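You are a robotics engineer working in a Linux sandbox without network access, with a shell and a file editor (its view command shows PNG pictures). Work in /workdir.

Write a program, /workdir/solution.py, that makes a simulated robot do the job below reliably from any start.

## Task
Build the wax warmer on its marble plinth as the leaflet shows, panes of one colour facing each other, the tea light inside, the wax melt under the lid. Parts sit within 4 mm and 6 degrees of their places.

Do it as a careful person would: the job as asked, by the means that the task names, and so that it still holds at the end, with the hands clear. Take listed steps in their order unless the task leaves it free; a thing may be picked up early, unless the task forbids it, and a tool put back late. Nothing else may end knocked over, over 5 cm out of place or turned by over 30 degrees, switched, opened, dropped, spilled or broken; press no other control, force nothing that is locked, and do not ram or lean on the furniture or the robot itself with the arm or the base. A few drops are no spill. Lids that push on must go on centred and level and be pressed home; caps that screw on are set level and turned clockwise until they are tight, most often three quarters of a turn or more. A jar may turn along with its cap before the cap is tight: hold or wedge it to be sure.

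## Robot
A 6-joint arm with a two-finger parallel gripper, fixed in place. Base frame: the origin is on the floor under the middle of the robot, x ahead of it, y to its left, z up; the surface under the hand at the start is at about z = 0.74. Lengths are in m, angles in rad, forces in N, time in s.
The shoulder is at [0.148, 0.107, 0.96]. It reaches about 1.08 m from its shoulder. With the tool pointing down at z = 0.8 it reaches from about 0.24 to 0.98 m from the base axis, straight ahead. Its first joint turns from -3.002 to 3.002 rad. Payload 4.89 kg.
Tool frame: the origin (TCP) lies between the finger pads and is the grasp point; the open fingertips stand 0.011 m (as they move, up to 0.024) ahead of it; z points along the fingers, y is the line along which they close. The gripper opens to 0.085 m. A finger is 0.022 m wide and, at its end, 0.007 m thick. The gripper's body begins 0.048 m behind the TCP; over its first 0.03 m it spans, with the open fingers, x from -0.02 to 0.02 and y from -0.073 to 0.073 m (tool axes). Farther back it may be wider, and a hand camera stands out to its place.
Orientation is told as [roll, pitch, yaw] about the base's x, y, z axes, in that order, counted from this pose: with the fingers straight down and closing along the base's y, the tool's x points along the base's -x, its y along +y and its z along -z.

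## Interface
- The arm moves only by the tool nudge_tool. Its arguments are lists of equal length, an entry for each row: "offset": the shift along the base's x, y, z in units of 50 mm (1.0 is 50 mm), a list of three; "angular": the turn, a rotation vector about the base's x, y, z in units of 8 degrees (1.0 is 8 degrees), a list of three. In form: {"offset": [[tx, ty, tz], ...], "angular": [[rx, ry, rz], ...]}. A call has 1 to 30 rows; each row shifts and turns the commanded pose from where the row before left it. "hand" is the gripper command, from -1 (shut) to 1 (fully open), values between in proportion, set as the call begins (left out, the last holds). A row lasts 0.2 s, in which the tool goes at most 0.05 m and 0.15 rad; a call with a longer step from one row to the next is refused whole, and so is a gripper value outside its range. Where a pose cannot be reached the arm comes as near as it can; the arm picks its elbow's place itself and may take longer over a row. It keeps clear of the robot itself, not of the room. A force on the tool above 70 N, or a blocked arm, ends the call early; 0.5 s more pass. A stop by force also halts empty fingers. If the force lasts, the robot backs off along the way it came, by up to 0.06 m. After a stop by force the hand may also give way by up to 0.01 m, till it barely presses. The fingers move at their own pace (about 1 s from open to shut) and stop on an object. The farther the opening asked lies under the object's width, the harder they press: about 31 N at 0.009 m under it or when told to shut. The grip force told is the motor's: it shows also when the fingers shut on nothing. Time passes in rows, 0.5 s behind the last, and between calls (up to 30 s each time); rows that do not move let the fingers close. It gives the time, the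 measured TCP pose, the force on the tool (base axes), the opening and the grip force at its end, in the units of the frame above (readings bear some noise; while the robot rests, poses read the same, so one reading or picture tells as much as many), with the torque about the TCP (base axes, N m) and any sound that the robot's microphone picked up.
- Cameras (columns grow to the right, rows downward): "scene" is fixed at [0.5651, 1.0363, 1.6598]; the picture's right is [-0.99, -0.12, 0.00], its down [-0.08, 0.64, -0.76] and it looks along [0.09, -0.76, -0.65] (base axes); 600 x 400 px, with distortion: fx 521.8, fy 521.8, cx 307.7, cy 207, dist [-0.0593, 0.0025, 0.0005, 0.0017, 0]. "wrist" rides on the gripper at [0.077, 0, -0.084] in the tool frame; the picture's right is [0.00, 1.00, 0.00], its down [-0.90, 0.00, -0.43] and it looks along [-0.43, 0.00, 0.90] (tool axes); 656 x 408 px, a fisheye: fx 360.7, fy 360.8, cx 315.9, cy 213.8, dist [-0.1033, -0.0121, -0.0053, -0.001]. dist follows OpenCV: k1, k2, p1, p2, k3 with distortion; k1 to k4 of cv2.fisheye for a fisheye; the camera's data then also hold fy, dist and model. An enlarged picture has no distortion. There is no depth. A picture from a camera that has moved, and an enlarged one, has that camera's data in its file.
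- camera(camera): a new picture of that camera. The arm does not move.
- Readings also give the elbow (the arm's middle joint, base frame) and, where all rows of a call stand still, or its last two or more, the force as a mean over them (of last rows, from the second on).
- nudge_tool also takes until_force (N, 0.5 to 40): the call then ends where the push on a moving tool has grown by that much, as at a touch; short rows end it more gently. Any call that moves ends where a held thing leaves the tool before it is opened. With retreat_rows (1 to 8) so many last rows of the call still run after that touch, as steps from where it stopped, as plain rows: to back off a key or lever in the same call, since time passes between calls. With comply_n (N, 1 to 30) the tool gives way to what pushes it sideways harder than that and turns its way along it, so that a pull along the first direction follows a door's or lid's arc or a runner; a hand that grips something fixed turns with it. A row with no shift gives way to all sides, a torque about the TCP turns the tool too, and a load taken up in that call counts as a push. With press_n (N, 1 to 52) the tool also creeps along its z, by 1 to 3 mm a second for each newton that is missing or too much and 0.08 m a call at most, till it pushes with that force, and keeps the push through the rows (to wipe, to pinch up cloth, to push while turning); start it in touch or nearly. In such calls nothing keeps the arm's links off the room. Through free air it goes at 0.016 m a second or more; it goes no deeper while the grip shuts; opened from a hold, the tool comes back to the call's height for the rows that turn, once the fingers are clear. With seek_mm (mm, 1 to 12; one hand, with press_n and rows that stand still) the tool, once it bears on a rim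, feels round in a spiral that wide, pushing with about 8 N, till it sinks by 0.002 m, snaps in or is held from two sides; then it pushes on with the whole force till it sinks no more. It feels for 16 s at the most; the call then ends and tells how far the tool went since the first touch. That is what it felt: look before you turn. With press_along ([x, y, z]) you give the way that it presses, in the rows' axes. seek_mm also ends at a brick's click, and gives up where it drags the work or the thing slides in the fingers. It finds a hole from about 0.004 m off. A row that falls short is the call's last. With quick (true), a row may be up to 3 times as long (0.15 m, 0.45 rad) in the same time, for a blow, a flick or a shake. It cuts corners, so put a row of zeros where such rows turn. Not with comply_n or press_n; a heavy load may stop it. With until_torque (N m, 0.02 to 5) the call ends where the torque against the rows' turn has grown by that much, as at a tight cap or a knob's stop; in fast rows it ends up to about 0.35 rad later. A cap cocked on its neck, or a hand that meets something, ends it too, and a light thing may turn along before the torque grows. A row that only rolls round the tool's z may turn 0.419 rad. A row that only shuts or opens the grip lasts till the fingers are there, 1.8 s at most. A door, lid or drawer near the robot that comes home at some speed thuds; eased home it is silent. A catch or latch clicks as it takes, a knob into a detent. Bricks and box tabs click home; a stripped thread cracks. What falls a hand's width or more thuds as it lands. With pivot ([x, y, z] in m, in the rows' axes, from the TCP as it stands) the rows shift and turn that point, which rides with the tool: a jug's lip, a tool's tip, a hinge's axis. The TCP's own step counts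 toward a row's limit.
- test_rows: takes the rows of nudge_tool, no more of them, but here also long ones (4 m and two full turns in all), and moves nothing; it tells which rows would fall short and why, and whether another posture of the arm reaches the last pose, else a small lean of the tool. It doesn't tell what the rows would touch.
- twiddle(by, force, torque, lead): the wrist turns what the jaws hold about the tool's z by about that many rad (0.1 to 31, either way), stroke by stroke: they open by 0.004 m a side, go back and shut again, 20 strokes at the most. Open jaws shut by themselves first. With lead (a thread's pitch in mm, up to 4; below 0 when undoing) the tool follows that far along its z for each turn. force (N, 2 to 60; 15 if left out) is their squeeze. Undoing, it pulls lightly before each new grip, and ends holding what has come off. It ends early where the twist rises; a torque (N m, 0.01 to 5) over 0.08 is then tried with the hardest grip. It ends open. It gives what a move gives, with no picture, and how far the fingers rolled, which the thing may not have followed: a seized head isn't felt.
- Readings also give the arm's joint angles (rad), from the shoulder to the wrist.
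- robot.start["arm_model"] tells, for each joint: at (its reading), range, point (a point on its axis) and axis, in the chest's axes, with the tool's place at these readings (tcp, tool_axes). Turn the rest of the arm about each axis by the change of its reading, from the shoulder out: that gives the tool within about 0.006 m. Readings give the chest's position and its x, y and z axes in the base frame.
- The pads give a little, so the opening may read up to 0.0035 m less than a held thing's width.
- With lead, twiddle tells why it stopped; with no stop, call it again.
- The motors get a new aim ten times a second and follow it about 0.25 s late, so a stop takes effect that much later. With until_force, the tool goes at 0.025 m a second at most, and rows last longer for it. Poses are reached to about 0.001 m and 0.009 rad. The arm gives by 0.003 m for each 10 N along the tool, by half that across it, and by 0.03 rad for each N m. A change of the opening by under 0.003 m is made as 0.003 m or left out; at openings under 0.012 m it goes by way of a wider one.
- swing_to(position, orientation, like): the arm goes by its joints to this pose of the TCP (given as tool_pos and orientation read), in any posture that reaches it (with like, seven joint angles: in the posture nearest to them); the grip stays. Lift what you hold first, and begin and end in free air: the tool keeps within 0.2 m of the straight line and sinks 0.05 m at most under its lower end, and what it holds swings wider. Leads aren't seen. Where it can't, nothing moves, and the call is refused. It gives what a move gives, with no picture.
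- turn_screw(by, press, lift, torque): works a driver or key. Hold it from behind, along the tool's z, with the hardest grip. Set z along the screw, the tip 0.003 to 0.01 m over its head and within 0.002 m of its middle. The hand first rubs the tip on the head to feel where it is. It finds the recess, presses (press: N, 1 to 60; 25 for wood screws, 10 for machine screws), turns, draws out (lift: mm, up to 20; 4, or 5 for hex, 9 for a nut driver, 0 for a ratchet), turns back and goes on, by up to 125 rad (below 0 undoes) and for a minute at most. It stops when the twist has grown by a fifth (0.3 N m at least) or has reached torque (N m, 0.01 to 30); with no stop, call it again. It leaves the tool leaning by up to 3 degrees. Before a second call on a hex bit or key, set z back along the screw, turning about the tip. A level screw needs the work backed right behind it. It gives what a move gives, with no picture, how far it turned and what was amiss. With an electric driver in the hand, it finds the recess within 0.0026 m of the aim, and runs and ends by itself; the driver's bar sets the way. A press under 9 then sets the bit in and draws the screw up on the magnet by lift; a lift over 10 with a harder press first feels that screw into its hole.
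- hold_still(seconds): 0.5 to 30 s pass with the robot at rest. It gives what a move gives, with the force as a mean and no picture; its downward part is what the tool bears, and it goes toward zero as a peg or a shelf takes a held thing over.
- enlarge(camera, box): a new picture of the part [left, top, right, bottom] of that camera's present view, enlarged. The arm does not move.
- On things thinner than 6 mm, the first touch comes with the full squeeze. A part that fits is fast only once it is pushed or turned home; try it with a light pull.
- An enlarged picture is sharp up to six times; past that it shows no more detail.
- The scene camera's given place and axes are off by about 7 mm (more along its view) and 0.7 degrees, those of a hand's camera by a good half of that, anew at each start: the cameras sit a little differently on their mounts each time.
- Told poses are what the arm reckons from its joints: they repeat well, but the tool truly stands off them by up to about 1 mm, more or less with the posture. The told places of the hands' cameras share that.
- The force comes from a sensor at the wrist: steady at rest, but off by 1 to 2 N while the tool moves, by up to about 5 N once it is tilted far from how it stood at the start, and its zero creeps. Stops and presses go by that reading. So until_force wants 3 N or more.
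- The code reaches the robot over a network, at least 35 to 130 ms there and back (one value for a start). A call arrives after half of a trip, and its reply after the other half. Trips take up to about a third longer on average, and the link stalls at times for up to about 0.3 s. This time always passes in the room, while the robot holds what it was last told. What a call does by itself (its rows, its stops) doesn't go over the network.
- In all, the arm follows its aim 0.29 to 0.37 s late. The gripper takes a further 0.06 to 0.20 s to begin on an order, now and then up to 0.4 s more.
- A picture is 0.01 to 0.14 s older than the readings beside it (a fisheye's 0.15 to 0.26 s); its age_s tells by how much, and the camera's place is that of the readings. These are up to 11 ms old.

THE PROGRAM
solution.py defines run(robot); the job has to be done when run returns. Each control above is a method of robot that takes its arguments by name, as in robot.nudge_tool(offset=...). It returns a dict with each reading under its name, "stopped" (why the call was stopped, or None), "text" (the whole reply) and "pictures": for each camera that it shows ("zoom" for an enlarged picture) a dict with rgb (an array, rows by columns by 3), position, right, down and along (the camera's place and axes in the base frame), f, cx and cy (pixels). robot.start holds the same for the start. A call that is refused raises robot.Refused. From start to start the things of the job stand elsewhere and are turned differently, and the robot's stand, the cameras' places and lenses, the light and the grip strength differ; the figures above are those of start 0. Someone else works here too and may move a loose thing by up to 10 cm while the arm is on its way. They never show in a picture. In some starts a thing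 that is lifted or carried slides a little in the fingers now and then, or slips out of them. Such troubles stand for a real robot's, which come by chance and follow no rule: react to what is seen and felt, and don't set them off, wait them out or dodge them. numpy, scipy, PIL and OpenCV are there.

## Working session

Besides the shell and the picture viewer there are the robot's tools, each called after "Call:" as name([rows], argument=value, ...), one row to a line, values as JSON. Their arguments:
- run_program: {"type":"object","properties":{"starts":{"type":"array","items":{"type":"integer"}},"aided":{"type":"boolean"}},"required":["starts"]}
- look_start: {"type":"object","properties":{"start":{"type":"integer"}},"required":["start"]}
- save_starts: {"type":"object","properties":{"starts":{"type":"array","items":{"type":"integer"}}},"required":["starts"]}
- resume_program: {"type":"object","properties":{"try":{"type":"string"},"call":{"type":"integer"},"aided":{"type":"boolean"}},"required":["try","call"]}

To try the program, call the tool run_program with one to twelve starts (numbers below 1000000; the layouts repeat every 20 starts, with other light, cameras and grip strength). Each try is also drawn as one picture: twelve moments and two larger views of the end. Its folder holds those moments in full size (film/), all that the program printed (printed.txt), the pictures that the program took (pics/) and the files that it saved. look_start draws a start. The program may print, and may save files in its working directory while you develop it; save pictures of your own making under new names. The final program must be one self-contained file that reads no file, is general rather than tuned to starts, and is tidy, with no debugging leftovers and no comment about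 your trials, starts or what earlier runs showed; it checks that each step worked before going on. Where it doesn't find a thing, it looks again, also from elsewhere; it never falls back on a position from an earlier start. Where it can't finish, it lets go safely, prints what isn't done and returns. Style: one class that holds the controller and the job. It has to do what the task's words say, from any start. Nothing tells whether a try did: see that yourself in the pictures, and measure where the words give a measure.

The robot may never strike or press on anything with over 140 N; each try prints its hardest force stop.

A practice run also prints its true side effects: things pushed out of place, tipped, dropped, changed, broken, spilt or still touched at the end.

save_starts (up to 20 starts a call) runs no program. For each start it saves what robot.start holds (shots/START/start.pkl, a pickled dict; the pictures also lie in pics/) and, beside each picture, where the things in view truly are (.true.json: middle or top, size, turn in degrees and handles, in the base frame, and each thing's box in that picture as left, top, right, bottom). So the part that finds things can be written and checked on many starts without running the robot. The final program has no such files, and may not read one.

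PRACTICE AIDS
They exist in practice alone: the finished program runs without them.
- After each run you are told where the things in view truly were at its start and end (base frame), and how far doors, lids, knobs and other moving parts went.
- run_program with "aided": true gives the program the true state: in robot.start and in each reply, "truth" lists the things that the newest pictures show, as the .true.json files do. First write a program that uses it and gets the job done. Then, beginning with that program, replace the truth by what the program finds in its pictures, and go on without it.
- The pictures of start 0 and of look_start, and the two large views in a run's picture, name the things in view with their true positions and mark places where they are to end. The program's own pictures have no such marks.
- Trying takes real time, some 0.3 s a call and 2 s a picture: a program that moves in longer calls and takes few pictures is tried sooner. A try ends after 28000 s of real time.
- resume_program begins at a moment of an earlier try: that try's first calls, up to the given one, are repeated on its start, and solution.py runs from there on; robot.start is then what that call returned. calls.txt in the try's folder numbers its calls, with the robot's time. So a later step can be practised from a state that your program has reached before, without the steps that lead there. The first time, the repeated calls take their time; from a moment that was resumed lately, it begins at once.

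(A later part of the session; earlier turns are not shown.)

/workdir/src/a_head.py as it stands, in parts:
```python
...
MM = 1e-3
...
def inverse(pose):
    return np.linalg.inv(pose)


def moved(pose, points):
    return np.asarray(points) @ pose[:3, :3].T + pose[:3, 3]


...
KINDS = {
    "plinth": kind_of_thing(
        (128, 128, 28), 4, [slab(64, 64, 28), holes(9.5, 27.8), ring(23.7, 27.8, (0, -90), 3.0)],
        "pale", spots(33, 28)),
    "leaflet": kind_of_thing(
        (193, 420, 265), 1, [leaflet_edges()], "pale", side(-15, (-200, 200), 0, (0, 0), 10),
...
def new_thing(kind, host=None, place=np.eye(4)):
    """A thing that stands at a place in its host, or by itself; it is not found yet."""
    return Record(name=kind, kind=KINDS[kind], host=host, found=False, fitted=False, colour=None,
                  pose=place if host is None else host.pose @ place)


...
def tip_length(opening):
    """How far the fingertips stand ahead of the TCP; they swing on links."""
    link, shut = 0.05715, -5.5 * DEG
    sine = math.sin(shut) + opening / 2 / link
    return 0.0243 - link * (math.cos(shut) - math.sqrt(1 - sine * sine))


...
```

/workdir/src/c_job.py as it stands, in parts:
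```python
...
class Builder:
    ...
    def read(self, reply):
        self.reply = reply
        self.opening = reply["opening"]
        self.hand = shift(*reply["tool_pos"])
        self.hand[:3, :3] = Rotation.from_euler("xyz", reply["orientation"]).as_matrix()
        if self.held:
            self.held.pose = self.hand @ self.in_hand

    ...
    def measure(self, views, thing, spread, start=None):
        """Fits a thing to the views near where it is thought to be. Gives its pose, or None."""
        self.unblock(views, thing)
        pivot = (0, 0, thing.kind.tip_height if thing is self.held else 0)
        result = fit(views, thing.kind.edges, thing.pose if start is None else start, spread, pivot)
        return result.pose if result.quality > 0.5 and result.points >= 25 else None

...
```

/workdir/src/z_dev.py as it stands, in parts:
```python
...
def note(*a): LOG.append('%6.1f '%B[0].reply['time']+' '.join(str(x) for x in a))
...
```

```bash
cd /workdir && cat src/c_job.py
```

```text
# ----------------------------------------------------------------- the job

SURVEY_PLACES = ((0.38, 0.3), (0.66, 0.3), (0.71, -0.07), (0.42, -0.07), (0.38, -0.44), (0.66, -0.44))
SURVEY_HEIGHT = 1.08
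TABLE_AREA = (0.16, -0.78), (1.12, 0.62)
LEANS = np.array([0, -8, 8, -16, 16, -24, 24, -32, 32]) * DEG
STILL = [0.0, 0.0, 0.0]


class Builder:
    """Drives the arm and builds the warmer. A step that goes wrong raises RuntimeError."""

    def __init__(self, robot):
        self.robot = robot
        self.held = None
        self.in_hand = np.eye(4)
        self.read(robot.start)
        self.aim = self.hand
        self.correction = np.eye(4)
        self.grey = np.zeros(2)
        self.surveys = 0
        self.lens = make_view(robot.start["pictures"]["wrist"], self.correction)
        self.mount = inverse(self.hand) @ self.lens.told

        self.plinth, self.leaflet = new_thing("plinth"), new_thing("leaflet")
        self.block, self.stand = new_thing("post block"), new_thing("pane stand")
        self.posts = [new_thing("post", self.block, place) for place in BLOCK_HOLES]
        self.panes = [new_thing("pane", self.stand, place) for place in STAND_SLOTS]
        self.loose = [new_thing(name) for name in
                      ("top frame", "candle cup", "tea light", "wax melt", "melting dish", "lid")]
        self.things = [self.plinth, self.leaflet, self.block, self.stand] + self.loose + self.posts + self.panes

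    # ---- moving

    def read(self, reply):
        self.reply = reply
        self.opening = reply["opening"]
        self.hand = shift(*reply["tool_pos"])
        self.hand[:3, :3] = Rotation.from_euler("xyz", reply["orientation"]).as_matrix()
        if self.held:
            self.held.pose = self.hand @ self.in_hand

    def send(self, steps, rest=0, **options):
        """Runs the hand through the steps, a row for each. Tells whether it was stopped on the way."""
        steps = list(steps) + [steps[-1] if steps else self.aim] * rest
        for first in range(0, len(steps), 30):
            poses = [self.aim] + steps[first:first + 30]
            pairs = list(zip(poses, poses[1:]))
            offsets = [(b[:3, 3] - a[:3, 3]) / 0.05 for a, b in pairs]
            turns = [Rotation.from_matrix(b[:3, :3] @ a[:3, :3].T).as_rotvec() / (8 * DEG) for a, b in pairs]
            self.read(self.robot.nudge_tool(offset=np.array(offsets).tolist(), angular=np.array(turns).tolist(),
                                            **options))
            self.aim = poses[-1]
            off = inverse(self.aim) @ self.hand
            if self.reply["stopped"] or np.linalg.norm(off[:3, 3]) > 3 * MM or tilt_of(off) > 1.5 * DEG:
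                self.aim = self.hand
            self.check_hold()
            if self.reply["stopped"]:
                return True
        return False

    def check_hold(self):
        if self.held and self.opening < max(self.held.kind.width - 6 * MM, 1.2 * MM):
            lost, self.held = self.held, None
            lost.found = False
            raise RuntimeError(f"the {lost.name} has left the fingers")

    def glide(self, *goals, stride=40 * MM, rest=0):
        """A free move through the goals, with a pause at each corner."""
        steps = []
        for start, goal in zip((self.aim,) + goals, goals):
            if not np.allclose(start, goal, atol=1e-5):
                steps += steps[-1:] + between(start, goal, stride, 0.13)
        if self.send(steps, rest):
            raise RuntimeError(f"the arm was {self.reply['stopped']}")

    def feel(self, goal, force, stride=2 * MM):
        """A slow move that ends at a touch. Tells whether it did."""
        return self.send(between(self.aim, goal, stride, 0.02), until_force=force)

    def set_opening(self, opening):
        self.send([], rest=4, hand=float(np.clip(2 * opening / 0.085 - 1, -1, 1)))

    def settle(self, goal, point=STILL, within=0.35 * MM):
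        """Brings the hand to the goal so exactly that a point of it is right. The arm ignores the
        smallest steps, so it comes in by a short hop and twist."""
        for _ in range(3):
            self.glide(shift(z=5 * MM) @ goal @ turn(z=1.5 * DEG), goal, stride=15 * MM, rest=1)
            miss = moved(goal, point) - moved(self.hand, point)
            if np.linalg.norm(miss[:2]) < within and tilt_of(inverse(goal) @ self.hand) < 0.3 * DEG:
                break
            self.aim = self.hand
        self.aim = goal

    # ---- keeping clear

    def obstacles(self, *ignored):
        return [each for thing in self.things if thing.found and thing is not self.held
                and not any(thing is other for other in ignored) for each in body(thing)]

    def moving_points(self, opening, part=None, in_hand=None):
        points = hand_points(opening)
        return np.vstack([points, box_points(body(part, in_hand), 10 * MM)]) if part else points

    @staticmethod
    def room_at(hand, points, boxes):
        """The reach to spare at a pose, and the gap between all that moves and the boxes."""
        spare, arm = arm_at(hand)
        near = [each for each in boxes if apart(each[0], hand) < 0.5]
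        return spare, distance_to(near, np.vstack([moved(hand, points), arm])).min()

    def travel(self, goal, rest=2):
        """Goes to the goal along the lowest clear way: up, across and down."""
        start, boxes = self.aim, self.obstacles() + [box(shift(z=TABLE), (-0.2, -1, -0.05), (1.3, 1, 0))]
        points = self.moving_points(self.opening, self.held, self.in_hand)
        ends = [(end[:3, 3], self.room_at(end, points, boxes)[1]) for end in (start, goal)]

        def shortfall(way, enough):
            worst = 0.0
            for a, b in zip(way, way[1:]):
                for pose in between(a, b, 20 * MM, 0.15):
                    wanted = min([22 * MM] + [gap + 0.3 * np.linalg.norm(pose[:3, 3] - end) for end, gap in ends])
                    spare, gap = self.room_at(pose, points, boxes)
                    worst = max(worst, wanted - gap - 2 * MM, -3 * spare)
                    if worst > enough:
                        return worst
            return worst

        ways = [[start, goal]]
        options = itertools.product(np.arange(0, 0.31, 0.025), (0, 0.06, 0.12, 0.2))
        for rise, pull in sorted(options, key=lambda option: option[0] + 0.8 * option[1]):
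            first, last = (shift(z=max(start[2, 3], goal[2, 3]) + rise - end[2, 3]) @ end for end in (start, goal))
            ways.append([start, within_reach(first), within_reach(first, pull), within_reach(last, pull),
                         within_reach(last), goal])
        best, least = None, 15 * MM
        for way in ways:
            lack = shortfall(way, least)
            if lack < least:
                best, least = way, lack
            if least <= 0:
                break
        if best is None:
            raise RuntimeError("there is no clear way for the arm")
        self.glide(*best[1:], rest=rest)

    def awkwardness(self, poses, points, boxes):
        """A cost for working at these poses; infinite where the hand cannot be."""
        if abs(yaw_of(poses[0])) > 135 * DEG or tilt_of(poses[0]) > 70 * DEG:
            return math.inf
        if min(arm_at(pose)[0] for pose in poses) < 3 * MM:
            return math.inf
        spare, gap = np.min([self.room_at(pose, points, boxes) for pose in poses], axis=0)
        if gap < 1.5 * MM or moved(poses[0], points)[:, 2].min() < TABLE + MM:
            return math.inf
        return (3 * max(0, 1 - gap / (15 * MM)) ** 2 + max(0, 1 - spare / (25 * MM)) ** 2
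                + tilt_of(poses[0]) / (16 * DEG) + 0.3 * (yaw_of(poses[0]) / QUARTER) ** 2)

    # ---- seeing

    def picture(self, points=None):
        """A view of the hand camera, enlarged to the points if there are any."""
        fingers = finger_boxes(self.hand, self.opening)
        if points is not None:
            self.lens.pose = self.hand @ self.mount @ self.correction
            pixels = np.clip(project(self.lens, points), (110, 0), self.lens.size - (110, 1))
            low, high = pixels.min(0), pixels.max(0)
            half = np.clip((high - low).max() / 2 + 8, 55, self.lens.size[1] / 2 - 1)
            middle = np.clip((low + high) / 2, half, self.lens.size - 1 - half)
            frame = [int(value) for value in np.concatenate([middle - half, middle + half])]
            return make_view(self.robot.enlarge(camera="wrist", box=frame)["pictures"]["zoom"],
                             self.correction, fingers)
        fingers = [(middle, half + 4 * MM) for middle, half in fingers]
        return make_view(self.robot.camera(camera="wrist")["pictures"]["wrist"], self.correction, fingers)

    def close_up(self, *things):
        return self.picture(box_points([each for thing in things for each in body(thing)], 30 * MM))

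    def contents(self, thing):
        """All that stands in the thing or on it."""
        inner = [other for other in self.things if other.host is thing]
        return inner + [each for other in inner for each in self.contents(other)]

    def relocate(self, thing, pose):
        change = pose @ inverse(thing.pose)
        for each in [thing] + self.contents(thing):
            each.pose, each.found = change @ each.pose, True

    def unblock(self, views, *things):
        """Lets everything but these things stand in the way of the views."""
        boxes = self.obstacles(*things)
        if self.held and not any(thing is self.held for thing in things):
            boxes += body(self.held)
        for view in views:
            view.blockers = view.fingers + boxes

    def measure(self, views, thing, spread, start=None):
        """Fits a thing to the views near where it is thought to be. Gives its pose, or None."""
        self.unblock(views, thing)
        pivot = (0, 0, thing.kind.tip_height if thing is self.held else 0)
        result = fit(views, thing.kind.edges, thing.pose if start is None else start, spread, pivot)
        return result.pose if result.quality > 0.5 and result.points >= 25 else None

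    def tint(self, views, thing, pose):
        """How much of the thing shows its colour, and which colour that is."""
        shares = [(colour_share(views, moved(pose, thing.kind.patch), colour, self.grey), colour)
                  for colour in thing.kind.colours]
        return max((0.5 if share is None else share, colour) for share, colour in shares)

    def survey(self):
        """Pictures of the whole table; each survey takes them from other places."""
        dx, dy = ((0, 0), (-0.05, 0.1), (0.04, -0.1))[self.surveys % 3]
        self.surveys += 1
        places = SURVEY_PLACES if self.hand[1, 3] > -0.07 else SURVEY_PLACES[::-1]
        self.glide(within_reach(shift(z=max(0, SURVEY_HEIGHT - self.aim[2, 3])) @ self.aim))
        views = []
        for x, y in places:
            self.glide(within_reach(level(x + dx, y + dy, SURVEY_HEIGHT)), stride=45 * MM, rest=2)
            views.append(self.picture())
        self.grey = np.median([table_grey(view) for view in views], axis=0)
        return views

    def seek(self, plan, thing):
        """Looks for a level thing and its contents on the plan of the table."""
        group = [(each, inverse(thing.pose) @ each.pose) for each in [thing] + self.contents(thing)]
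        edges = np.vstack([placed(place, each.kind.coarse) for each, place in group])
        if thing is self.leaflet:
            plan = make_plan(plan.views, (self.plinth.pose[0, 3], TABLE_AREA[0][1]), TABLE_AREA[1])
            yaws = np.arange(-30, 31, 1.5) * DEG
        else:
            yaws = np.arange(0, 360 / thing.kind.sides, 3) * DEG if thing.kind.sides else [0.0]
        self.unblock(plan.views, *(each for each, _ in group))
        best, best_merit = None, 0.15
        for score, pose in scan(plan, edges, yaws, 8):
            if distance_to(self.obstacles(*(each for each, _ in group)), moved(pose, [[0, 0, 5 * MM]]))[0] < 8 * MM:
                continue
            if thing is self.leaflet:
                result = fit(plan.views, thing.kind.edges, pose, (10, 50, 0, 0, 0, 2), count=1, grain=3)
                score, pose = 1.5 * score * result.quality, result.pose
            shares = [self.tint(plan.views, each, pose @ place)[0] for each, place in group]
            merit = score * min(1, shares[0] / 0.6) * min(1, np.mean(shares[1:] or [1]) / 0.6)
            if merit > best_merit:
                best, best_merit = pose, merit
        if best is not None:
            self.relocate(thing, best)

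    def find(self, things, views=None):
        """Finds the things on the table, looking from elsewhere while one is missing."""
        for thing in things:
            for each in [thing] + self.contents(thing):
                each.found = False
        for _ in range(3):
            views = views or self.survey()
            for view in views:
                view.pose = view.told @ self.correction
            self.unblock(views, *(thing for thing in self.things if thing is not self.leaflet))
            plan = make_plan(views, *TABLE_AREA)
            for thing in things:
                if not thing.found:
                    self.seek(plan, thing)
            missing = [thing.name for thing in things if not thing.found]
            if not missing:
                return views
            views = None
        raise RuntimeError(f"cannot find the {' or the '.join(missing)}")

    def calibrate_camera(self):
        """Looks at the plinth from several sides to learn how the camera sits on the hand."""
        views = []
        for forward, height, yaw in ((0, 0.98, 0), (0, 0.92, 1.5), (0.04, 0.92, 0.75), (-0.04, 0.92, 0),
                                     (0.04, 0.92, -0.75), (0, 0.92, -1.5)):
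            pose = level(*self.plinth.pose[:2, 3], height, yaw) @ shift(forward)
            self.glide(within_reach(pose), rest=2)
            views.append(self.close_up(self.plinth))
        result = calibrate(views, self.plinth.kind.edges, self.plinth.pose)
        if result is None or result.miss > 1.2:
            return False
        self.correction = result.correction
        self.relocate(self.plinth, result.pose)
        return True

    def get_bearings(self):
        self.set_opening(0.085)
        for _ in range(3):
            views = self.find([self.plinth, self.leaflet])
            if self.calibrate_camera():
                break
        else:
            raise RuntimeError("cannot measure the plinth")
        views = self.find([self.leaflet, self.block, self.stand] + self.loose, views)
        self.unblock(views, *self.panes)
        orange = {id(pane): colour_share(views, moved(pane.pose, pane.kind.patch), "orange", self.grey) or 0
                  for pane in self.panes}
        self.panes.sort(key=lambda pane: -orange[id(pane)])
        for pane, colour in zip(self.panes, ("orange", "orange", "green", "green")):
            pane.colour, pane.name = colour, f"{colour} pane"

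    # ---- handling

    def steps(self):
        """The leaflet's steps: the part, what it goes into, its place there, and how deep it goes in."""
        frame, cup, light, melt, dish, lid = self.loose
        plan = [(cup, self.plinth, shift(z=22 * MM), 6), (light, cup, shift(z=14.5 * MM), 8.5)]
        plan += [(post, self.plinth, shift(*corner, 8 * MM), 20) for post, corner in zip(self.posts, CORNERS)]
        plan += [(pane, self.plinth, turn(z=k * QUARTER) @ shift(0, 46 * MM, 28 * MM), 104)
                 for pane, k in zip(self.panes, (0, 2, 1, 3))]
        plan += [(frame, self.plinth, shift(z=116 * MM), 16), (dish, frame, shift(z=6 * MM), 8),
                 (melt, dish, shift(z=11.5 * MM), 14.5), (lid, dish, shift(z=19.5 * MM), 6.5)]
        return [Record(part=part, host=host, place=place, depth=depth * MM) for part, host, place, depth in plan]

    @staticmethod
    def gap_for(part):
        """How far the fingers open to go round a part."""
        return min(part.kind.width + (14 if part.kind.sides else 18) * MM, 0.085)

    @staticmethod
    def hover_for(part, grasp):
        """The pose, back along the fingers, from which the camera looks at a part."""
        return grasp @ shift(z=part.kind.size[2] - part.kind.tip_height + 25 * MM)

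    def choose_spin(self, step, in_hand):
        """The best of the alike turns of a part in its seat, as (cost, spin)."""
        part, seat = step.part, step.host.pose @ step.place
        points = hand_points(part.kind.width + 8 * MM)
        boxes = self.obstacles(part, step.host)
        options = []
        for spin in spins(part.kind):
            hand = seat @ spin @ inverse(in_hand)
            options.append((self.awkwardness([hand, shift(z=step.depth + 8 * MM) @ hand], points, boxes), spin))
        return min(options, key=lambda option: option[0])

    def choose_grip(self, step):
        """The hand's pose in the part's frame that suits both taking it and putting it in."""
        part = step.part
        points, boxes = hand_points(self.gap_for(part)), self.obstacles(part)
        best, least = None, math.inf
        for lean in LEANS:
            grip = grip_pose(part.kind, lean)
            if abs(lean) / (8 * DEG) > least:
                break
            putting = self.choose_spin(step, inverse(grip))[0]
            for spin in spins(part.kind) if putting < least else []:
                grasp = part.pose @ spin @ grip
                cost = putting + self.awkwardness([grasp, self.hover_for(part, grasp), shift(z=25 * MM) @ grasp],
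                                                  points, boxes)
                if cost < least:
                    best, least = (spin, grip), cost
        if best is None:
            raise RuntimeError(f"the hand cannot get at the {part.name}")
        part.pose = part.pose @ best[0]
        return best[1]

    def spot(self, part):
        """Measures a part from where the hand hovers. Tells whether it is there."""
        view = self.close_up(part, *[part.host] * (part.host is not None))
        if part.host in (self.block, self.stand):
            rack = self.measure([view], part.host, (8, 8, 0, 0, 0, 4))
            if rack is None:
                return False
            self.relocate(part.host, rack)
            pose = self.measure([view], part, (2, 2, 0, 2, 2, 3))
        else:
            pose = self.measure([view], part, (10, 10, 0, 0, 0, 5 if part.kind.sides else 0))
        if pose is None or self.tint([view], part, pose)[0] < 0.25:
            return False
        self.relocate(part, pose)
        return True

    def take(self, step):
        part = step.part
        for _ in range(5):
            if not part.found:
                self.find([part.host or part])
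            grip = self.choose_grip(step)
            self.travel(self.hover_for(part, part.pose @ grip))
            self.set_opening(self.gap_for(part))
            expected = part.pose
            if not self.spot(part):
                part.found = False
            elif apart(middle_of(part), middle_of(part, expected)) < 8 * MM:
                break
        else:
            raise RuntimeError(f"cannot get a close look at the {part.name}")
        if part.host:
            part.pose = level(*part.pose[:3, 3], yaw_of(part.pose))
        grasp = part.pose @ grip
        self.settle(self.hover_for(part, grasp), within=0.6 * MM)
        if self.feel(grasp, 5, stride=4 * MM):
            self.glide(self.hover_for(part, grasp))
            raise RuntimeError(f"the fingers met something on the way to the {part.name}")
        self.set_opening(max(part.kind.width - 12 * MM, 0))
        if abs(self.opening - part.kind.width) > (4 * MM if part.kind.width > 5 * MM else 1.6 * MM):
            self.set_opening(self.gap_for(part))
            self.glide(self.hover_for(part, grasp))
            raise RuntimeError(f"the fingers did not close on the {part.name}")
        self.held, self.in_hand = part, inverse(self.hand) @ part.pose
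        self.in_hand[1, 3] = -part.kind.offset
        lift = 12 * MM + (part.host.kind.size[2] - 8 * MM if part.host else 10 * MM)
        part.host = None
        self.glide(within_reach(shift(z=lift) @ self.aim), stride=8 * MM)

    def measure_hold(self, view):
        """Measures how the part sits in the fingers, where it may have slid."""
        part = self.held
        long = part.kind.size[2] > 50 * MM
        pose = self.measure([view], part, (4, 1, 4, 1, 4, 1 if part.kind.sides else 0))
        change = None if pose is None else inverse(part.pose) @ pose
        if change is None or np.abs(change[:3, 3]).max() > 2 * MM or tilt_of(change) > 2.5 * DEG:
            wide = self.measure([view], part, (12, 1, 12, 1, 15, 1 if part.kind.sides else 0))
            pose = pose if wide is None else wide
        else:
            pose = self.measure([view], part, (2, 1, 0, 1 if part.kind.sides else 0, 1.5 if long else 0,
                                               1 if part.kind.sides else 0))
        if pose is None:
            return False
        self.in_hand, part.pose = inverse(self.hand) @ pose, pose
        return True

    def measure_site(self, view, step):
        """Measures what the part goes into."""
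        host = step.host
        posts = [post for post in self.posts if post.fitted] if step.depth > 15 * MM and self.panes[0].fitted \
            or step.part in self.panes else []
        edges = np.vstack([host.kind.edges] + [placed(inverse(host.pose) @ post.pose, POST_TOP)
                                               for post in posts if host is self.plinth])
        self.unblock([view], host, *posts)
        result = fit([view], edges, host.pose, (4, 4, 0, 0, 0, 1.5 if host.kind.sides else 0))
        if result.quality < 0.45 or result.points < 25:
            return False
        self.relocate(host, result.pose)
        return True

    def put(self, step):
        part = step.part
        spin = self.choose_spin(step, self.in_hand)[1]

        def hand_at(height, sideways=0.0):
            return shift(z=height) @ step.host.pose @ step.place @ spin @ shift(y=sideways) @ inverse(self.in_hand)

        for attempt in range(4):
            ahead = 0 if part.kind.sides else 25 * MM
            self.travel(within_reach(hand_at(step.depth + 14 * MM) @ shift(ahead)))
            seat = step.host.pose @ step.place @ spin
            view = self.picture(np.vstack([box_points(body(part), 30 * MM),
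                                           moved(seat, spots(0.035, 0)[:, :3] * 1000 + [0, 0, step.depth])]))
            if not self.measure_hold(view):
                raise RuntimeError(f"cannot see the {part.name} in the fingers")
            if not self.measure_site(view, step):
                self.find([self.plinth])
                continue
            self.settle(hand_at(step.depth + 2.5 * MM), self.in_hand[:3, 3])
            touched = False
            if part in self.panes:
                entered = step.depth - 10 * MM
                touched = self.feel(hand_at(entered), 4)
                if not touched:
                    self.glide(*(hand_at(entered, side * MM) for side in (1.8, -1.8, 0)), stride=2 * MM)
                    touched = self.feel(hand_at(8 * MM), 5, stride=4 * MM)
            if not touched:
                self.feel(hand_at(-3 * MM), 10 if part in self.posts else 4, stride=1.5 * MM)
            height = part.pose[2, 3] - (step.host.pose @ step.place)[2, 3]
            if height < max(2.5 * MM, step.depth - 6 * MM if not part.kind.sides else 0):
                break
            self.glide(shift(z=step.depth + 8 * MM - height) @ self.aim, stride=6 * MM)
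        else:
            raise RuntimeError(f"the {part.name} does not go in")
        self.held, part.host = None, step.host
        part.pose = step.host.pose @ step.place @ spin
        self.set_opening(part.kind.width + 9 * MM)
        self.glide(self.hover_for(part, self.aim), stride=8 * MM, rest=2)

    def is_seated(self, step):
        part = step.part
        if part in self.panes:
            self.glide(shift(z=25 * MM) @ self.aim @ shift(y=20 * MM), rest=2)
        view = self.close_up(part)
        pose = self.measure([view], part, (3, 3, 4, 4, 4, 4 if part.kind.sides else 0))
        if pose is None:
            return False
        off = middle_of(part, pose)[:3, 3] - middle_of(part)[:3, 3]
        return np.linalg.norm(off) < 3 * MM and tilt_of(pose) < 4.5 * DEG

    def install(self, step):
        for attempt in range(3):
            try:
                if not self.held:
                    self.take(step)
                self.put(step)
                break
            except RuntimeError as trouble:
                print(trouble)
                step.part.found = bool(self.held)
        else:
            raise RuntimeError("gave up")
        step.part.fitted = True
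        if not self.is_seated(step):
            print("NOT SEATED", step.part.name)

    def work(self):
        self.get_bearings()
        for step in self.steps():
            self.install(step)
        self.glide(within_reach(shift(z=0.08) @ self.aim, 0.12))


def run(robot):
    Builder(robot).work()
```

```bash
cd /workdir && cat src/z_dev.py build.sh; ls; ls runs
```

```text
# ======== development only
import pickle, time, traceback
from PIL import Image
LOG = []; SHOTS = []; B = [None]
def six(p): return np.r_[p[:3,3]*1000,np.degrees(Rotation.from_matrix(p[:3,:3]).as_rotvec())].round(1).tolist()
def note(*a): LOG.append('%6.1f '%B[0].reply['time']+' '.join(str(x) for x in a))
def overlay(view,edges,pose,col=(0,255,255)):
    im=view.rgb.copy(); rows=showing(view,edges,pose)
    if len(rows):
        for u,v in project(view,moved(pose,rows[:,:3])): cv2.circle(im,(int(round(u*8)),int(round(v*8))),7,col,-1,cv2.LINE_AA,3)
    return im
_fit=fit
def fit(views,edges,start,spread,*a,**k):
    r=_fit(views,edges,start,spread,*a,**k)
    n=len(SHOTS); SHOTS.append(0)
    note('  fit#%d'%n,len(edges),list(spread),'d',six(inverse(start)@r.pose),'q %.2f n %d'%(r.quality,r.points))
    Image.fromarray(overlay(views[0],edges,r.pose)).save('fit%03d.jpg'%n,quality=88)
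    return r
def _wrap(name,after=None):
    f=getattr(Builder,name)
    def g(self,*a,**k):
        lab=[getattr(x,'name',None) or getattr(getattr(x,'part',None),'name',None) for x in a]
        if not after: note(name,*[l for l in lab if l])
        t=time.process_time()
        try: r=f(self,*a,**k)
        except RuntimeError as e:
            note(name,'RAISES',e); raise
        if after: note(' ',name,*[l for l in lab if l],after(self,a,r),'cpu %.1f'%(time.process_time()-t))
        return r
    setattr(Builder,name,g)
for _n in ('install','take','put','find','survey'): _wrap(_n)
_wrap('seek',lambda s,a,r:(a[1].found,six(a[1].pose)))
_wrap('calibrate_camera',lambda s,a,r:(r,six(s.correction),six(s.plinth.pose)))
_wrap('settle',lambda s,a,r:six(inverse(a[0]@shift(*(a[1] if len(a)>1 else STILL)))@s.hand@shift(*(a[1] if len(a)>1 else STILL))))
_wrap('feel',lambda s,a,r:(r,'left',six(inverse(a[0])@s.hand)[:3],'F',s.reply['wrist_force'],s.reply['moment']))
_wrap('travel',lambda s,a,r:six(s.hand))
_wrap('set_opening',lambda s,a,r:(round(a[0],4),s.opening,s.reply['grip_force']))
_wrap('is_seated',lambda s,a,r:r)
_wrap('spot',lambda s,a,r:(r,six(a[0].pose)))
_wrap('measure_hold',lambda s,a,r:(r,six(s.in_hand)))
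_read=Builder.read
def read(self,reply):
    _read(self,reply); B[0]=self
    if reply['stopped'] and 'force' not in reply['stopped']: note(reply['text'].replace('\n',' | ')[:700])
    if reply['stopped'] and 'force' not in reply['stopped']: note('STOP',reply['stopped'],six(self.hand))
    if 'hud' in reply['text'] or 'ound' in reply['text']: note('SOUND',[l for l in reply['text'].split('\n') if 'hud' in l or 'ound' in l])
Builder.read=read
_run=run
def run(robot):
    try: _run(robot)
    except Exception:
        LOG.append(traceback.format_exc()); print(traceback.format_exc()[-600:])
    open('log.txt','w').write('\n'.join(LOG)+'\n')
#!/bin/bash
cd /workdir; cat src/a_head.py src/b_vision.py src/c_job.py > vis.py
if [ "$1" = final ]; then cp vis.py solution.py; else cat vis.py src/z_dev.py $1 > solution.py; fi
python -c "import solution"
build.sh
cal3.npy
data.py
dbg.py
m1.py
m2.py
mont.py
pics
probe_base.py
probe_survey.py
runs
shots
solution.py
src
start0
t1.py
t10.py
t11.py
t2.py
t3.py
t4.py
t5.py
t6.py
t7.py
t8.py
t9.py
vis.py
002_start3
003_start3
004_start3
005_start3
006_start20
006_start24
007_start21
007_start22
007_start23
007_start25
007_start26
007_start27
007_start28
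007_start29
007_start30
008_start31
008_start32
008_start33
008_start34
008_start35
008_start36
008_start37
008_start38
008_start39
009_start3
010_start3
011_start3
012_start0
012_start1
012_start2
012_start4
012_start5
012_start6
012_start7
012_start8
```

```bash
cd /workdir && cat runs/012_start7/log.txt | cut -c1-260; ls runs/012_start7
```

```text
   1.6   set_opening (0.085, 0.085, 0.1) cpu 0.0
   1.6 find
   1.6 survey
  19.1   seek plinth (True, [626.0, -4.0, 740.0, 0.0, 0.0, 87.0]) cpu 1.3
  19.1   fit#0 178 [10, 50, 0, 0, 0, 2] d [-4.4, -2.1, 0.0, 0.0, -0.0, 0.6] q 0.50 n 285
  19.1   fit#1 178 [10, 50, 0, 0, 0, 2] d [1.8, 8.0, 0.0, 0.0, -0.0, -0.5] q 0.19 n 458
  19.1   fit#2 178 [10, 50, 0, 0, 0, 2] d [-1.5, -17.7, -0.0, -0.0, 0.0, 0.2] q 0.49 n 106
  19.1   fit#3 178 [10, 50, 0, 0, 0, 2] d [-1.8, 60.8, 0.0, 0.0, 0.0, -1.1] q 0.31 n 314
  19.1   fit#4 178 [10, 50, 0, 0, 0, 2] d [-7.3, -48.2, 0.0, 0.0, 0.0, -2.6] q 0.35 n 251
  19.1   fit#5 178 [10, 50, 0, 0, 0, 2] d [-2.1, -15.4, -0.0, 0.0, -0.0, 0.1] q 0.18 n 465
  19.1   fit#6 178 [10, 50, 0, 0, 0, 2] d [0.3, -47.8, 0.0, 0.0, 0.0, 1.5] q 0.13 n 453
  19.1   fit#7 178 [10, 50, 0, 0, 0, 2] d [-0.4, 21.1, 0.0, 0.0, 0.0, -1.1] q 0.16 n 467
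  19.1   seek leaflet (True, [907.2, 61.1, 740.0, -0.0, -0.0, -14.4]) cpu 6.0
  43.8   fit#8 562 [12, 12, 10, 1.5, 1.5, 4] d [1.4, -0.2, 5.3, -0.2, 0.2, 1.0] q 0.94 n 436
  43.8   fit#9 562 [12, 12, 10, 1.5, 1.5, 4] d [5.8, -6.0, 4.8, -0.3, -0.0, 1.0] q 0.94 n 436
  43.8   fit#10 562 [12, 12, 10, 1.5, 1.5, 4] d [2.3, -3.6, 4.7, -0.5, -0.1, 1.0] q 0.94 n 394
  43.8   fit#11 562 [12, 12, 10, 1.5, 1.5, 4] d [1.5, 0.4, 5.3, -0.3, 0.2, 1.0] q 0.87 n 436
  43.8   fit#12 562 [12, 12, 10, 1.5, 1.5, 4] d [3.4, 3.6, 4.5, -0.3, 0.3, 1.0] q 0.92 n 393
  43.8   fit#13 562 [12, 12, 10, 1.5, 1.5, 4] d [7.5, 4.8, 4.7, 0.0, 0.1, 1.0] q 0.89 n 436
  43.8   calibrate_camera (True, [4.9, 1.2, 5.2, 0.5, 0.1, 0.1], [627.0, 2.9, 740.0, 0.0, 0.0, 88.0]) cpu 1.9
  43.8 find
  43.8   fit#14 178 [10, 50, 0, 0, 0, 2] d [-1.3, 1.6, -0.0, -0.0, 0.0, 0.3] q 0.91 n 274
  43.8   fit#15 178 [10, 50, 0, 0, 0, 2] d [-0.4, 17.2, -0.0, 0.0, -0.0, -1.3] q 0.23 n 389
  43.8   fit#16 178 [10, 50, 0, 0, 0, 2] d [-0.6, -15.9, 0.0, 0.0, -0.0, -0.1] q 0.63 n 91
  43.8   fit#17 178 [10, 50, 0, 0, 0, 2] d [1.9, -26.5, -0.0, 0.0, 0.0, 0.2] q 0.20 n 380
  43.8   fit#18 178 [10, 50, 0, 0, 0, 2] d [3.1, 43.7, -0.0, 0.0, 0.0, 3.2] q 0.46 n 299
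  43.8   fit#19 178 [10, 50, 0, 0, 0, 2] d [-3.7, -53.4, -0.0, -0.0, 0.0, 0.6] q 0.13 n 438
  43.8   fit#20 178 [10, 50, 0, 0, 0, 2] d [-3.7, 5.8, 0.0, -0.0, -0.0, 0.6] q 0.16 n 457
  43.8   fit#21 178 [10, 50, 0, 0, 0, 2] d [-0.3, 29.4, 0.0, -0.0, 0.0, 0.2] q 0.32 n 116
  43.8   seek leaflet (True, [904.2, 67.9, 740.0, -0.0, 0.0, -14.7]) cpu 5.0
  43.8   seek post block (True, [676.0, 158.0, 740.0, 0.0, 0.0, 18.0]) cpu 1.9
  43.8   seek pane stand (True, [618.0, -190.0, 740.0, 0.0, 0.0, 174.0]) cpu 3.8
  43.8   seek top frame (True, [692.0, 336.0, 740.0, 0.0, 0.0, 72.0]) cpu 1.2
  43.8   seek candle cup (True, [440.0, -96.0, 740.0, 0.0, 0.0, 0.0]) cpu 0.4
  43.8   seek tea light (True, [800.0, -398.0, 740.0, 0.0, 0.0, 0.0]) cpu 0.4
  43.8   seek wax melt (True, [824.0, -296.0, 740.0, 0.0, 0.0, 0.0]) cpu 0.4
  43.8   seek melting dish (True, [782.0, -146.0, 740.0, 0.0, 0.0, 0.0]) cpu 0.1
  43.8   seek lid (True, [412.0, 286.0, 740.0, 0.0, 0.0, 0.0]) cpu 1.2
  43.8 install candle cup
  43.8 take candle cup
  64.0   travel [439.9, -96.4, 809.5, 0.1, 0.1, -0.0] cpu 0.1
  66.0   set_opening (np.float64(0.0636), 0.0644, 0.0) cpu 0.0
  66.0   fit#22 204 [10, 10, 0, 0, 0, 0] d [2.4, 0.3, -0.0, 0.0, 0.0, -0.0] q 0.91 n 162
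  66.0   spot candle cup (True, [442.4, -95.7, 740.0, 0.0, 0.0, -0.0]) cpu 0.4
  71.2   settle [-0.0, 0.7, -0.1, -0.3, -0.1, -0.0] cpu 0.0
  74.0   feel (False, 'left', [0.3, 0.2, 0.3], 'F', [0.2, 0.3, 0.3], [-0.04, 0.03, 0.0]) cpu 0.0
  76.2   set_opening (np.float64(0.0336), 0.046, 39.6) cpu 0.0
  77.8 time: 77.8 | tool_pos: [0.4425, -0.0952, 0.7927] | orientation: [-0.005, -0.002, 0.002] | wrist_force: [0.3, 0.2, -0.8] | moment: [-0.04, 0.05, -0.02] | opening: 0.0331 | grip_force: 0.0 | joint angles: [-0.588, 0.19, 0.0, 2.447, 2.639, 1.574, -0.588] |
  77.8 STOP stopped in row 3: the held thing left the tool; the commanded pose is now the measured one [442.5, -95.2, 792.7, -0.3, -0.1, 0.1]
  77.8 take RAISES the candle cup has left the fingers
  77.8 take candle cup
  77.8 find
  77.8 survey
  97.1   seek candle cup (True, [440.0, -96.0, 740.0, -0.0, 0.0, 0.0]) cpu 0.4
 102.0   travel [437.7, -96.6, 810.2, -0.1, 0.2, 0.1] cpu 0.1
 104.2   set_opening (np.float64(0.0636), 0.0644, 0.1) cpu 0.0
 104.2   fit#23 204 [10, 10, 0, 0, 0, 0] d [2.1, 1.0, -0.0, 0.0, 0.0, -0.0] q 0.91 n 162
 104.2   spot candle cup (True, [442.1, -95.0, 740.0, 0.0, 0.0, -0.0]) cpu 0.3
 107.8   settle [-0.4, 0.1, 0.2, -0.0, -0.2, -0.3] cpu 0.0
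 110.6   feel (False, 'left', [0.2, 0.1, 0.4], 'F', [0.2, 0.2, -0.1], [-0.02, 0.03, 0.0]) cpu 0.0
 112.8   set_opening (np.float64(0.0336), 0.046, 39.7) cpu 0.0
 114.2 put candle cup
 117.7   travel [652.3, 1.5, 813.1, 0.1, -0.4, -2.6] cpu 0.1
 117.7   fit#24 204 [4, 1, 4, 1, 4, 0] d [0.6, 0.6, -8.3, 1.6, -0.4, -0.0] q 0.93 n 161
 117.7   fit#25 204 [12, 1, 12, 1, 15, 0] d [0.6, 0.6, -8.3, 1.6, -0.4, 0.0] q 0.93 n 161
 117.7   measure_hold (True, [0.4, 0.6, -39.7, 1.6, -0.2, 0.3]) cpu 0.5
 117.7   fit#26 562 [4, 4, 0, 0, 0, 1.5] d [0.3, -0.1, -0.0, 0.0, -0.0, 0.0] q 0.96 n 84
 123.5   settle [-0.1, -0.6, -0.5, 0.0, -0.0, -0.0] cpu 0.0
 125.9   feel (True, 'left', [0.2, -0.2, 2.5], 'F', [-0.1, 0.5, 0.6], [-0.09, -0.04, 0.0]) cpu 0.0
 127.6   set_opening (np.float64(0.0546), 0.055, 0.0) cpu 0.0
 129.8   fit#27 204 [3, 3, 4, 4, 4, 0] d [0.5, -0.4, -0.9, 0.2, -0.4, -0.0] q 0.92 n 133
 129.8   is_seated candle cup True cpu 0.3
 129.8 install tea light
 129.8 take tea light
 135.2   travel [800.1, -398.4, 802.6, 0.2, -0.2, -0.1] cpu 0.1
 136.8   set_opening (np.float64(0.0561), 0.055, 0.0) cpu 0.0
 136.8   fit#28 198 [10, 10, 0, 0, 0, 0] d [2.7, 1.4, 0.0, -0.0, 0.0, -0.0] q 0.89 n 152
 136.8   spot tea light (True, [802.7, -396.6, 740.0, -0.0, 0.0, -0.0]) cpu 0.3
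 140.5   settle [-0.1, 0.1, -0.8, 0.0, 0.2, 0.0] cpu 0.0
 143.0   feel (False, 'left', [0.1, -0.1, -0.5], 'F', [-0.3, 0.2, 0.2], [-0.03, -0.03, -0.01]) cpu 0.0
 145.2   set_opening (np.float64(0.0261), 0.0378, 40.0) cpu 0.0
 146.6 put tea light
 151.7   travel [652.6, 2.5, 827.3, 0.2, 0.4, -2.1] cpu 0.2
 151.7   fit#29 198 [4, 1, 4, 1, 4, 0] d [-0.7, -0.0, 0.9, -0.2, 0.6, 0.0] q 0.83 n 148
 151.7   fit#30 198 [2, 1, 0, 0, 0, 0] d [-0.2, -0.1, 0.0, -0.0, 0.0, 0.0] q 0.67 n 147
 151.7   measure_hold (True, [-0.3, -0.1, -28.8, -0.1, -0.2, 0.0]) cpu 0.5
 151.7   fit#31 204 [4, 4, 0, 0, 0, 0] d [-0.0, -0.3, -0.0, 0.0, 0.0, 0.0] q 0.79 n 95
 154.2   settle [-0.1, 0.2, -0.4, 0.2, 0.1, -0.0] cpu 0.0
 156.5   feel (True, 'left', [-0.0, 0.2, 5.9], 'F', [0.4, -0.2, 0.9], [0.02, 0.03, -0.01]) cpu 0.0
 159.3   travel [652.4, 1.9, 827.5, 0.3, 0.3, -2.0] cpu 0.0
 159.3   fit#32 198 [4, 1, 4, 1, 4, 0] d [0.6, -0.4, -1.6, -0.6, 2.0, 0.0] q 0.84 n 147
 159.3   fit#33 198 [2, 1, 0, 0, 0, 0] d [0.2, -0.3, 0.0, -0.0, 0.0, 0.0] q 0.65 n 146
 159.3   measure_hold (True, [-0.1, -0.3, -28.8, -0.1, -0.2, 0.0]) cpu 0.5
 159.3   fit#34 204 [4, 4, 0, 0, 0, 0] d [0.2, -0.1, -0.0, 0.0, 0.0, 0.0] q 0.79 n 95
 161.9   settle [-0.1, -0.3, -0.4, -0.1, -0.1, 0.2] cpu 0.0
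 164.2   feel (True, 'left', [0.3, -0.2, 5.8], 'F', [0.5, 0.3, 1.4], [-0.05, 0.07, -0.01]) cpu 0.0
 167.0   travel [652.0, 2.4, 827.4, 0.0, 0.1, -1.8] cpu 0.0
 167.0   fit#35 198 [4, 1, 4, 1, 4, 0] d [-0.6, 0.3, 1.1, -0.3, 0.7, 0.0] q 0.76 n 148
 167.0   fit#36 198 [2, 1, 0, 0, 0, 0] d [0.0, 0.2, -0.0, -0.0, 0.0, 0.0] q 0.70 n 148
 167.0   measure_hold (True, [-0.0, -0.1, -28.8, -0.1, -0.2, 0.0]) cpu 0.5
 167.0   fit#37 204 [4, 4, 0, 0, 0, 0] d [-0.1, 0.2, -0.0, 0.0, 0.0, 0.0] q 0.78 n 93
 172.7   settle [0.0, -0.0, 0.1, -0.2, -0.1, -0.0] cpu 0.0
 175.2   feel (True, 'left', [0.1, -0.0, 5.7], 'F', [0.2, 0.1, 0.6], [-0.01, 0.02, -0.01]) cpu 0.0
 178.0   travel [652.7, 2.2, 827.4, 0.3, 0.3, -2.0] cpu 0.0
 178.0   fit#38 198 [4, 1, 4, 1, 4, 0] d [-0.7, 0.4, 1.4, 0.1, 0.6, 0.0] q 0.80 n 146
 178.0   fit#39 198 [2, 1, 0, 0, 0, 0] d [0.1, 0.3, 0.0, -0.0, 0.0, 0.0] q 0.66 n 146
 178.0   measure_hold (True, [0.1, 0.2, -28.8, -0.1, -0.2, 0.0]) cpu 0.5
 178.0   fit#40 204 [4, 4, 0, 0, 0, 0] d [0.3, 0.0, -0.0, 0.0, 0.0, -0.0] q 0.78 n 95
 183.7   settle [-0.5, 0.0, -0.1, 0.2, 0.1, -0.0] cpu 0.0
 186.1   feel (True, 'left', [-0.2, 0.1, 6.0], 'F', [0.0, 0.2, 0.4], [-0.03, 0.0, 0.0]) cpu 0.0
 187.4 put RAISES the tea light does not go in
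 187.4 put tea light
 188.9   travel [652.6, 1.6, 827.3, -0.0, -0.1, -2.0] cpu 0.0
 188.9   fit#41 198 [4, 1, 4, 1, 4, 0] d [-0.7, -0.2, 1.0, -0.0, 0.4, 0.0] q 0.75 n 147
 188.9   fit#42 198 [2, 1, 0, 0, 0, 0] d [-0.1, -0.3, 0.0, -0.0, 0.0, -0.0] q 0.65 n 148
 188.9   measure_hold (True, [-0.1, -0.1, -28.8, -0.1, -0.2, 0.0]) cpu 0.4
 188.9   fit#43 204 [4, 4, 0, 0, 0, 0] d [-0.2, -0.2, -0.0, 0.0, 0.0, 0.0] q 0.80 n 95
 191.4   settle [0.2, -0.3, 0.3, -0.2, 0.0, -0.1] cpu 0.0
 193.7   feel (True, 'left', [0.6, -0.2, 5.9], 'F', [0.2, 0.1, 0.5], [-0.01, 0.02, -0.01]) cpu 0.0
 196.4   travel [651.8, 2.4, 827.4, 0.4, 0.3, -1.6] cpu 0.0
 196.4   fit#44 198 [4, 1, 4, 1, 4, 0] d [0.2, -0.1, -1.6, -0.2, 2.0, 0.0] q 0.85 n 149
 196.4   fit#45 198 [2, 1, 0, 0, 0, 0] d [-0.0, -0.1, 0.0, -0.0, 0.0, 0.0] q 0.76 n 148
 196.4   measure_hold (True, [-0.1, -0.2, -28.8, -0.1, -0.2, 0.0]) cpu 0.5
 196.4   fit#46 204 [4, 4, 0, 0, 0, 0] d [0.0, 0.0, -0.0, 0.0, 0.0, -0.0] q 0.77 n 91
 202.1   settle [0.6, 0.0, 0.0, 0.3, -0.1, 0.0] cpu 0.0
 204.6   feel (True, 'left', [0.9, -0.5, 6.0], 'F', [0.5, 0.4, 0.6], [-0.03, 0.05, 0.01]) cpu 0.0
 207.3   travel [652.0, 2.4, 827.4, -0.3, 0.4, -1.9] cpu 0.0
 207.3   fit#47 198 [4, 1, 4, 1, 4, 0] d [0.5, 0.0, -1.5, -0.2, 2.0, 0.0] q 0.81 n 149
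 207.3   fit#48 198 [2, 1, 0, 0, 0, 0] d [0.2, 0.0, -0.0, -0.0, 0.0, 0.0] q 0.72 n 148
 207.3   measure_hold (True, [0.0, -0.2, -28.8, -0.1, -0.2, 0.0]) cpu 0.5
 207.3   fit#49 204 [4, 4, 0, 0, 0, 0] d [0.1, -0.0, -0.0, 0.0, 0.0, -0.0] q 0.82 n 91
 213.1   settle [0.3, -0.3, 0.3, -0.3, 0.2, 0.1] cpu 0.0
 215.4   feel (True, 'left', [0.4, -0.1, 6.0], 'F', [0.2, -0.2, 1.0], [0.02, 0.02, -0.01]) cpu 0.0
 218.2   travel [652.5, 2.1, 827.6, 0.0, 0.0, -1.9] cpu 0.0
 218.2   fit#50 198 [4, 1, 4, 1, 4, 0] d [-1.0, 0.3, 1.2, 0.1, 0.6, 0.0] q 0.78 n 148
 218.2   fit#51 198 [2, 1, 0, 0, 0, 0] d [-0.3, 0.1, 0.0, -0.0, 0.0, 0.0] q 0.67 n 147
 218.2   measure_hold (True, [-0.3, -0.1, -28.8, -0.1, -0.2, 0.0]) cpu 0.4
 218.2   fit#52 204 [4, 4, 0, 0, 0, 0] d [-0.2, -0.1, -0.0, 0.0, 0.0, 0.0] q 0.74 n 95
 222.2   settle [0.2, 0.3, -0.6, -0.1, 0.1, -0.0] cpu 0.0
 224.5   feel (True, 'left', [0.3, 0.2, 5.9], 'F', [0.1, -0.3, 0.6], [0.04, 0.0, -0.01]) cpu 0.0
 225.8 put RAISES the tea light does not go in
 225.8 put tea light
 227.3   travel [652.7, 1.9, 827.8, 0.0, 0.3, -2.0] cpu 0.0
 227.3   fit#53 198 [4, 1, 4, 1, 4, 0] d [-0.6, -0.0, 1.0, -0.1, 0.7, 0.0] q 0.77 n 147
 227.3   fit#54 198 [2, 1, 0, 0, 0, 0] d [-0.0, -0.2, 0.0, -0.0, 0.0, 0.0] q 0.71 n 146
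 227.3   measure_hold (True, [-0.3, -0.3, -28.8, -0.1, -0.2, 0.0]) cpu 0.5
 227.3   fit#55 204 [4, 4, 0, 0, 0, 0] d [0.0, 0.1, -0.0, 0.0, 0.0, 0.0] q 0.80 n 95
 229.8   settle [-0.1, 0.2, 0.3, 0.1, -0.0, -0.2] cpu 0.0
 232.3   feel (True, 'left', [0.2, -0.0, 5.9], 'F', [0.0, -0.2, 0.2], [0.02, 0.0, -0.01]) cpu 0.0
 235.0   travel [652.1, 2.3, 827.3, 0.2, 0.2, -2.2] cpu 0.0
 235.0   fit#56 198 [4, 1, 4, 1, 4, 0] d [-0.3, 0.4, 1.4, -0.2, 1.0, 0.0] q 0.80 n 147
 235.0   fit#57 198 [2, 1, 0, 0, 0, 0] d [0.5, 0.3, 0.0, -0.0, 0.0, 0.0] q 0.65 n 148
 235.0   measure_hold (True, [0.2, 0.0, -28.8, -0.1, -0.2, 0.0]) cpu 0.4
 235.0   fit#58 204 [4, 4, 0, 0, 0, 0] d [0.2, 0.1, -0.0, 0.0, 0.0, -0.0] q 0.79 n 92
 240.7   settle [0.2, -0.2, 0.1, -0.4, 0.2, -0.2] cpu 0.0
 243.2   feel (True, 'left', [0.5, 0.0, 6.0], 'F', [-0.1, 0.2, 1.1], [-0.04, -0.03, -0.01]) cpu 0.0
 245.9   travel [652.4, 2.2, 827.4, 0.3, 0.1, -2.2] cpu 0.0
 245.9   fit#59 198 [4, 1, 4, 1, 4, 0] d [-0.9, 0.0, 1.2, -0.0, 0.7, 0.0] q 0.78 n 148
 245.9   fit#60 198 [2, 1, 0, 0, 0, 0] d [-0.2, -0.1, 0.0, -0.0, 0.0, 0.0] q 0.69 n 147
 245.9   measure_hold (True, [-0.0, -0.0, -28.8, -0.1, -0.2, 0.0]) cpu 0.4
 245.9   fit#61 204 [4, 4, 0, 0, 0, 0] d [0.1, 0.1, -0.0, 0.0, 0.0, -0.0] q 0.78 n 94
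 251.6   settle [0.1, 0.1, 1.1, 0.2, 0.4, 0.4] cpu 0.0
 253.9   feel (True, 'left', [0.4, 0.0, 6.0], 'F', [0.6, 0.6, 0.3], [-0.09, 0.06, -0.01]) cpu 0.0
 256.7   travel [652.0, 2.1, 827.7, -0.0, -0.1, -2.1] cpu 0.0
 256.7   fit#62 198 [4, 1, 4, 1, 4, 0] d [-0.6, 0.2, 0.7, -0.1, 0.9, 0.0] q 0.84 n 146
 256.7   fit#63 198 [2, 1, 0, 0, 0, 0] d [-0.0, 0.2, 0.0, -0.0, 0.0, 0.0] q 0.84 n 146
 256.7   measure_hold (True, [-0.1, 0.2, -28.8, -0.1, -0.2, 0.0]) cpu 0.5
 256.7   fit#64 204 [4, 4, 0, 0, 0, 0] d [-0.1, -0.1, -0.0, 0.0, 0.0, -0.0] q 0.78 n 93
 262.4   settle [-0.2, -0.2, -0.1, -0.4, 0.1, 0.3] cpu 0.0
 264.7   feel (True, 'left', [0.0, 0.1, 6.0], 'F', [0.5, -0.3, 1.2], [0.03, 0.08, 0.0]) cpu 0.0
 266.1 put RAISES the tea light does not go in
 266.1 install RAISES gave up
Traceback (most recent call last):
  File "solution.py", line 1229, in run
    try: _run(robot)
         ~~~~^^^^^^^
  File "solution.py", line 1177, in run
    Builder(robot).work()
    ~~~~~~~~~~~~~~~~~~~^^
  File "solution.py", line 1172, in work
    self.install(step)
    ~~~~~~~~~~~~^^^^^^
  File "solution.py", line 1204, in g
    try: r=f(self,*a,**k)
           ~^^^^^^^^^^^^^
  File "solution.py", line 1164, in install
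    raise RuntimeError("gave up")
RuntimeError: gave up

calls.txt
film
film.png
fit000.jpg
fit001.jpg
fit002.jpg
fit003.jpg
fit004.jpg
fit005.jpg
fit006.jpg
fit007.jpg
fit008.jpg
fit009.jpg
fit010.jpg
fit011.jpg
fit012.jpg
fit013.jpg
fit014.jpg
fit015.jpg
fit016.jpg
fit017.jpg
fit018.jpg
fit019.jpg
fit020.jpg
fit021.jpg
fit022.jpg
fit023.jpg
fit024.jpg
fit025.jpg
fit026.jpg
fit027.jpg
fit028.jpg
fit029.jpg
fit030.jpg
fit031.jpg
fit032.jpg
fit033.jpg
fit034.jpg
fit035.jpg
fit036.jpg
fit037.jpg
fit038.jpg
fit039.jpg
fit040.jpg
fit041.jpg
fit042.jpg
fit043.jpg
fit044.jpg
fit045.jpg
fit046.jpg
fit047.jpg
fit048.jpg
fit049.jpg
fit050.jpg
fit051.jpg
fit052.jpg
fit053.jpg
fit054.jpg
fit055.jpg
fit056.jpg
fit057.jpg
fit058.jpg
fit059.jpg
fit060.jpg
fit061.jpg
fit062.jpg
fit063.jpg
fit064.jpg
log.txt
pics
printed.txt
solution.py
```

```bash
cd /workdir && python - <<'EOF'
import re
p='src/a_head.py'; s=open(p).read()
s=s.replace('''    return Record(name=kind, kind=KINDS[kind], host=host,''','''    return Record(name=kind, sort=kind, kind=KINDS[kind], host=host,''')
open(p,'w').write(s)
p='src/c_job.py'; s=open(p).read()
s=s.replace('if part.host in (self.block, self.stand):','if part.host is self.block or part.host is self.stand:')
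s=s.replace('''        posts = [post for post in self.posts if post.fitted] if step.depth > 15 * MM and self.panes[0].fitted \\
            or step.part in self.panes else []
''','''        posts = [post for post in self.posts if post.fitted and step.part.sort in ("pane", "top frame")]
''')
s=s.replace('if part in self.panes:','if part.sort == "pane":').replace('10 if part in self.posts else 4','10 if part.sort == "post" else 4')
s=s.replace('''            if height < max(2.5 * MM, step.depth - 6 * MM if not part.kind.sides else 0):
''','''            tips = moved(inverse(self.in_hand), [0, 0, -tip_length(self.opening)])[2]
            if height < 2.5 * MM + (0 if part.kind.sides else max(0, step.depth - tips)):
''')
s=s.replace('''        pose = self.measure([view], part, (3, 3, 4, 4, 4, 4 if part.kind.sides else 0))
''','''        pose = self.measure([view], part, (3, 3, 4, 4, 4, 4) if part.kind.sides else (4, 4, 0, 0, 0, 0))
''')
open(p,'w').write(s)
p='src/z_dev.py'; s=open(p).read()
s=s.replace("note(reply['text'].replace('\\n',' | ')[:700])","note(reply['text'].replace('\\n',' | ')[-300:])")
open(p,'w').write(s)
EOF
./build.sh
```

```text
(no output)
```

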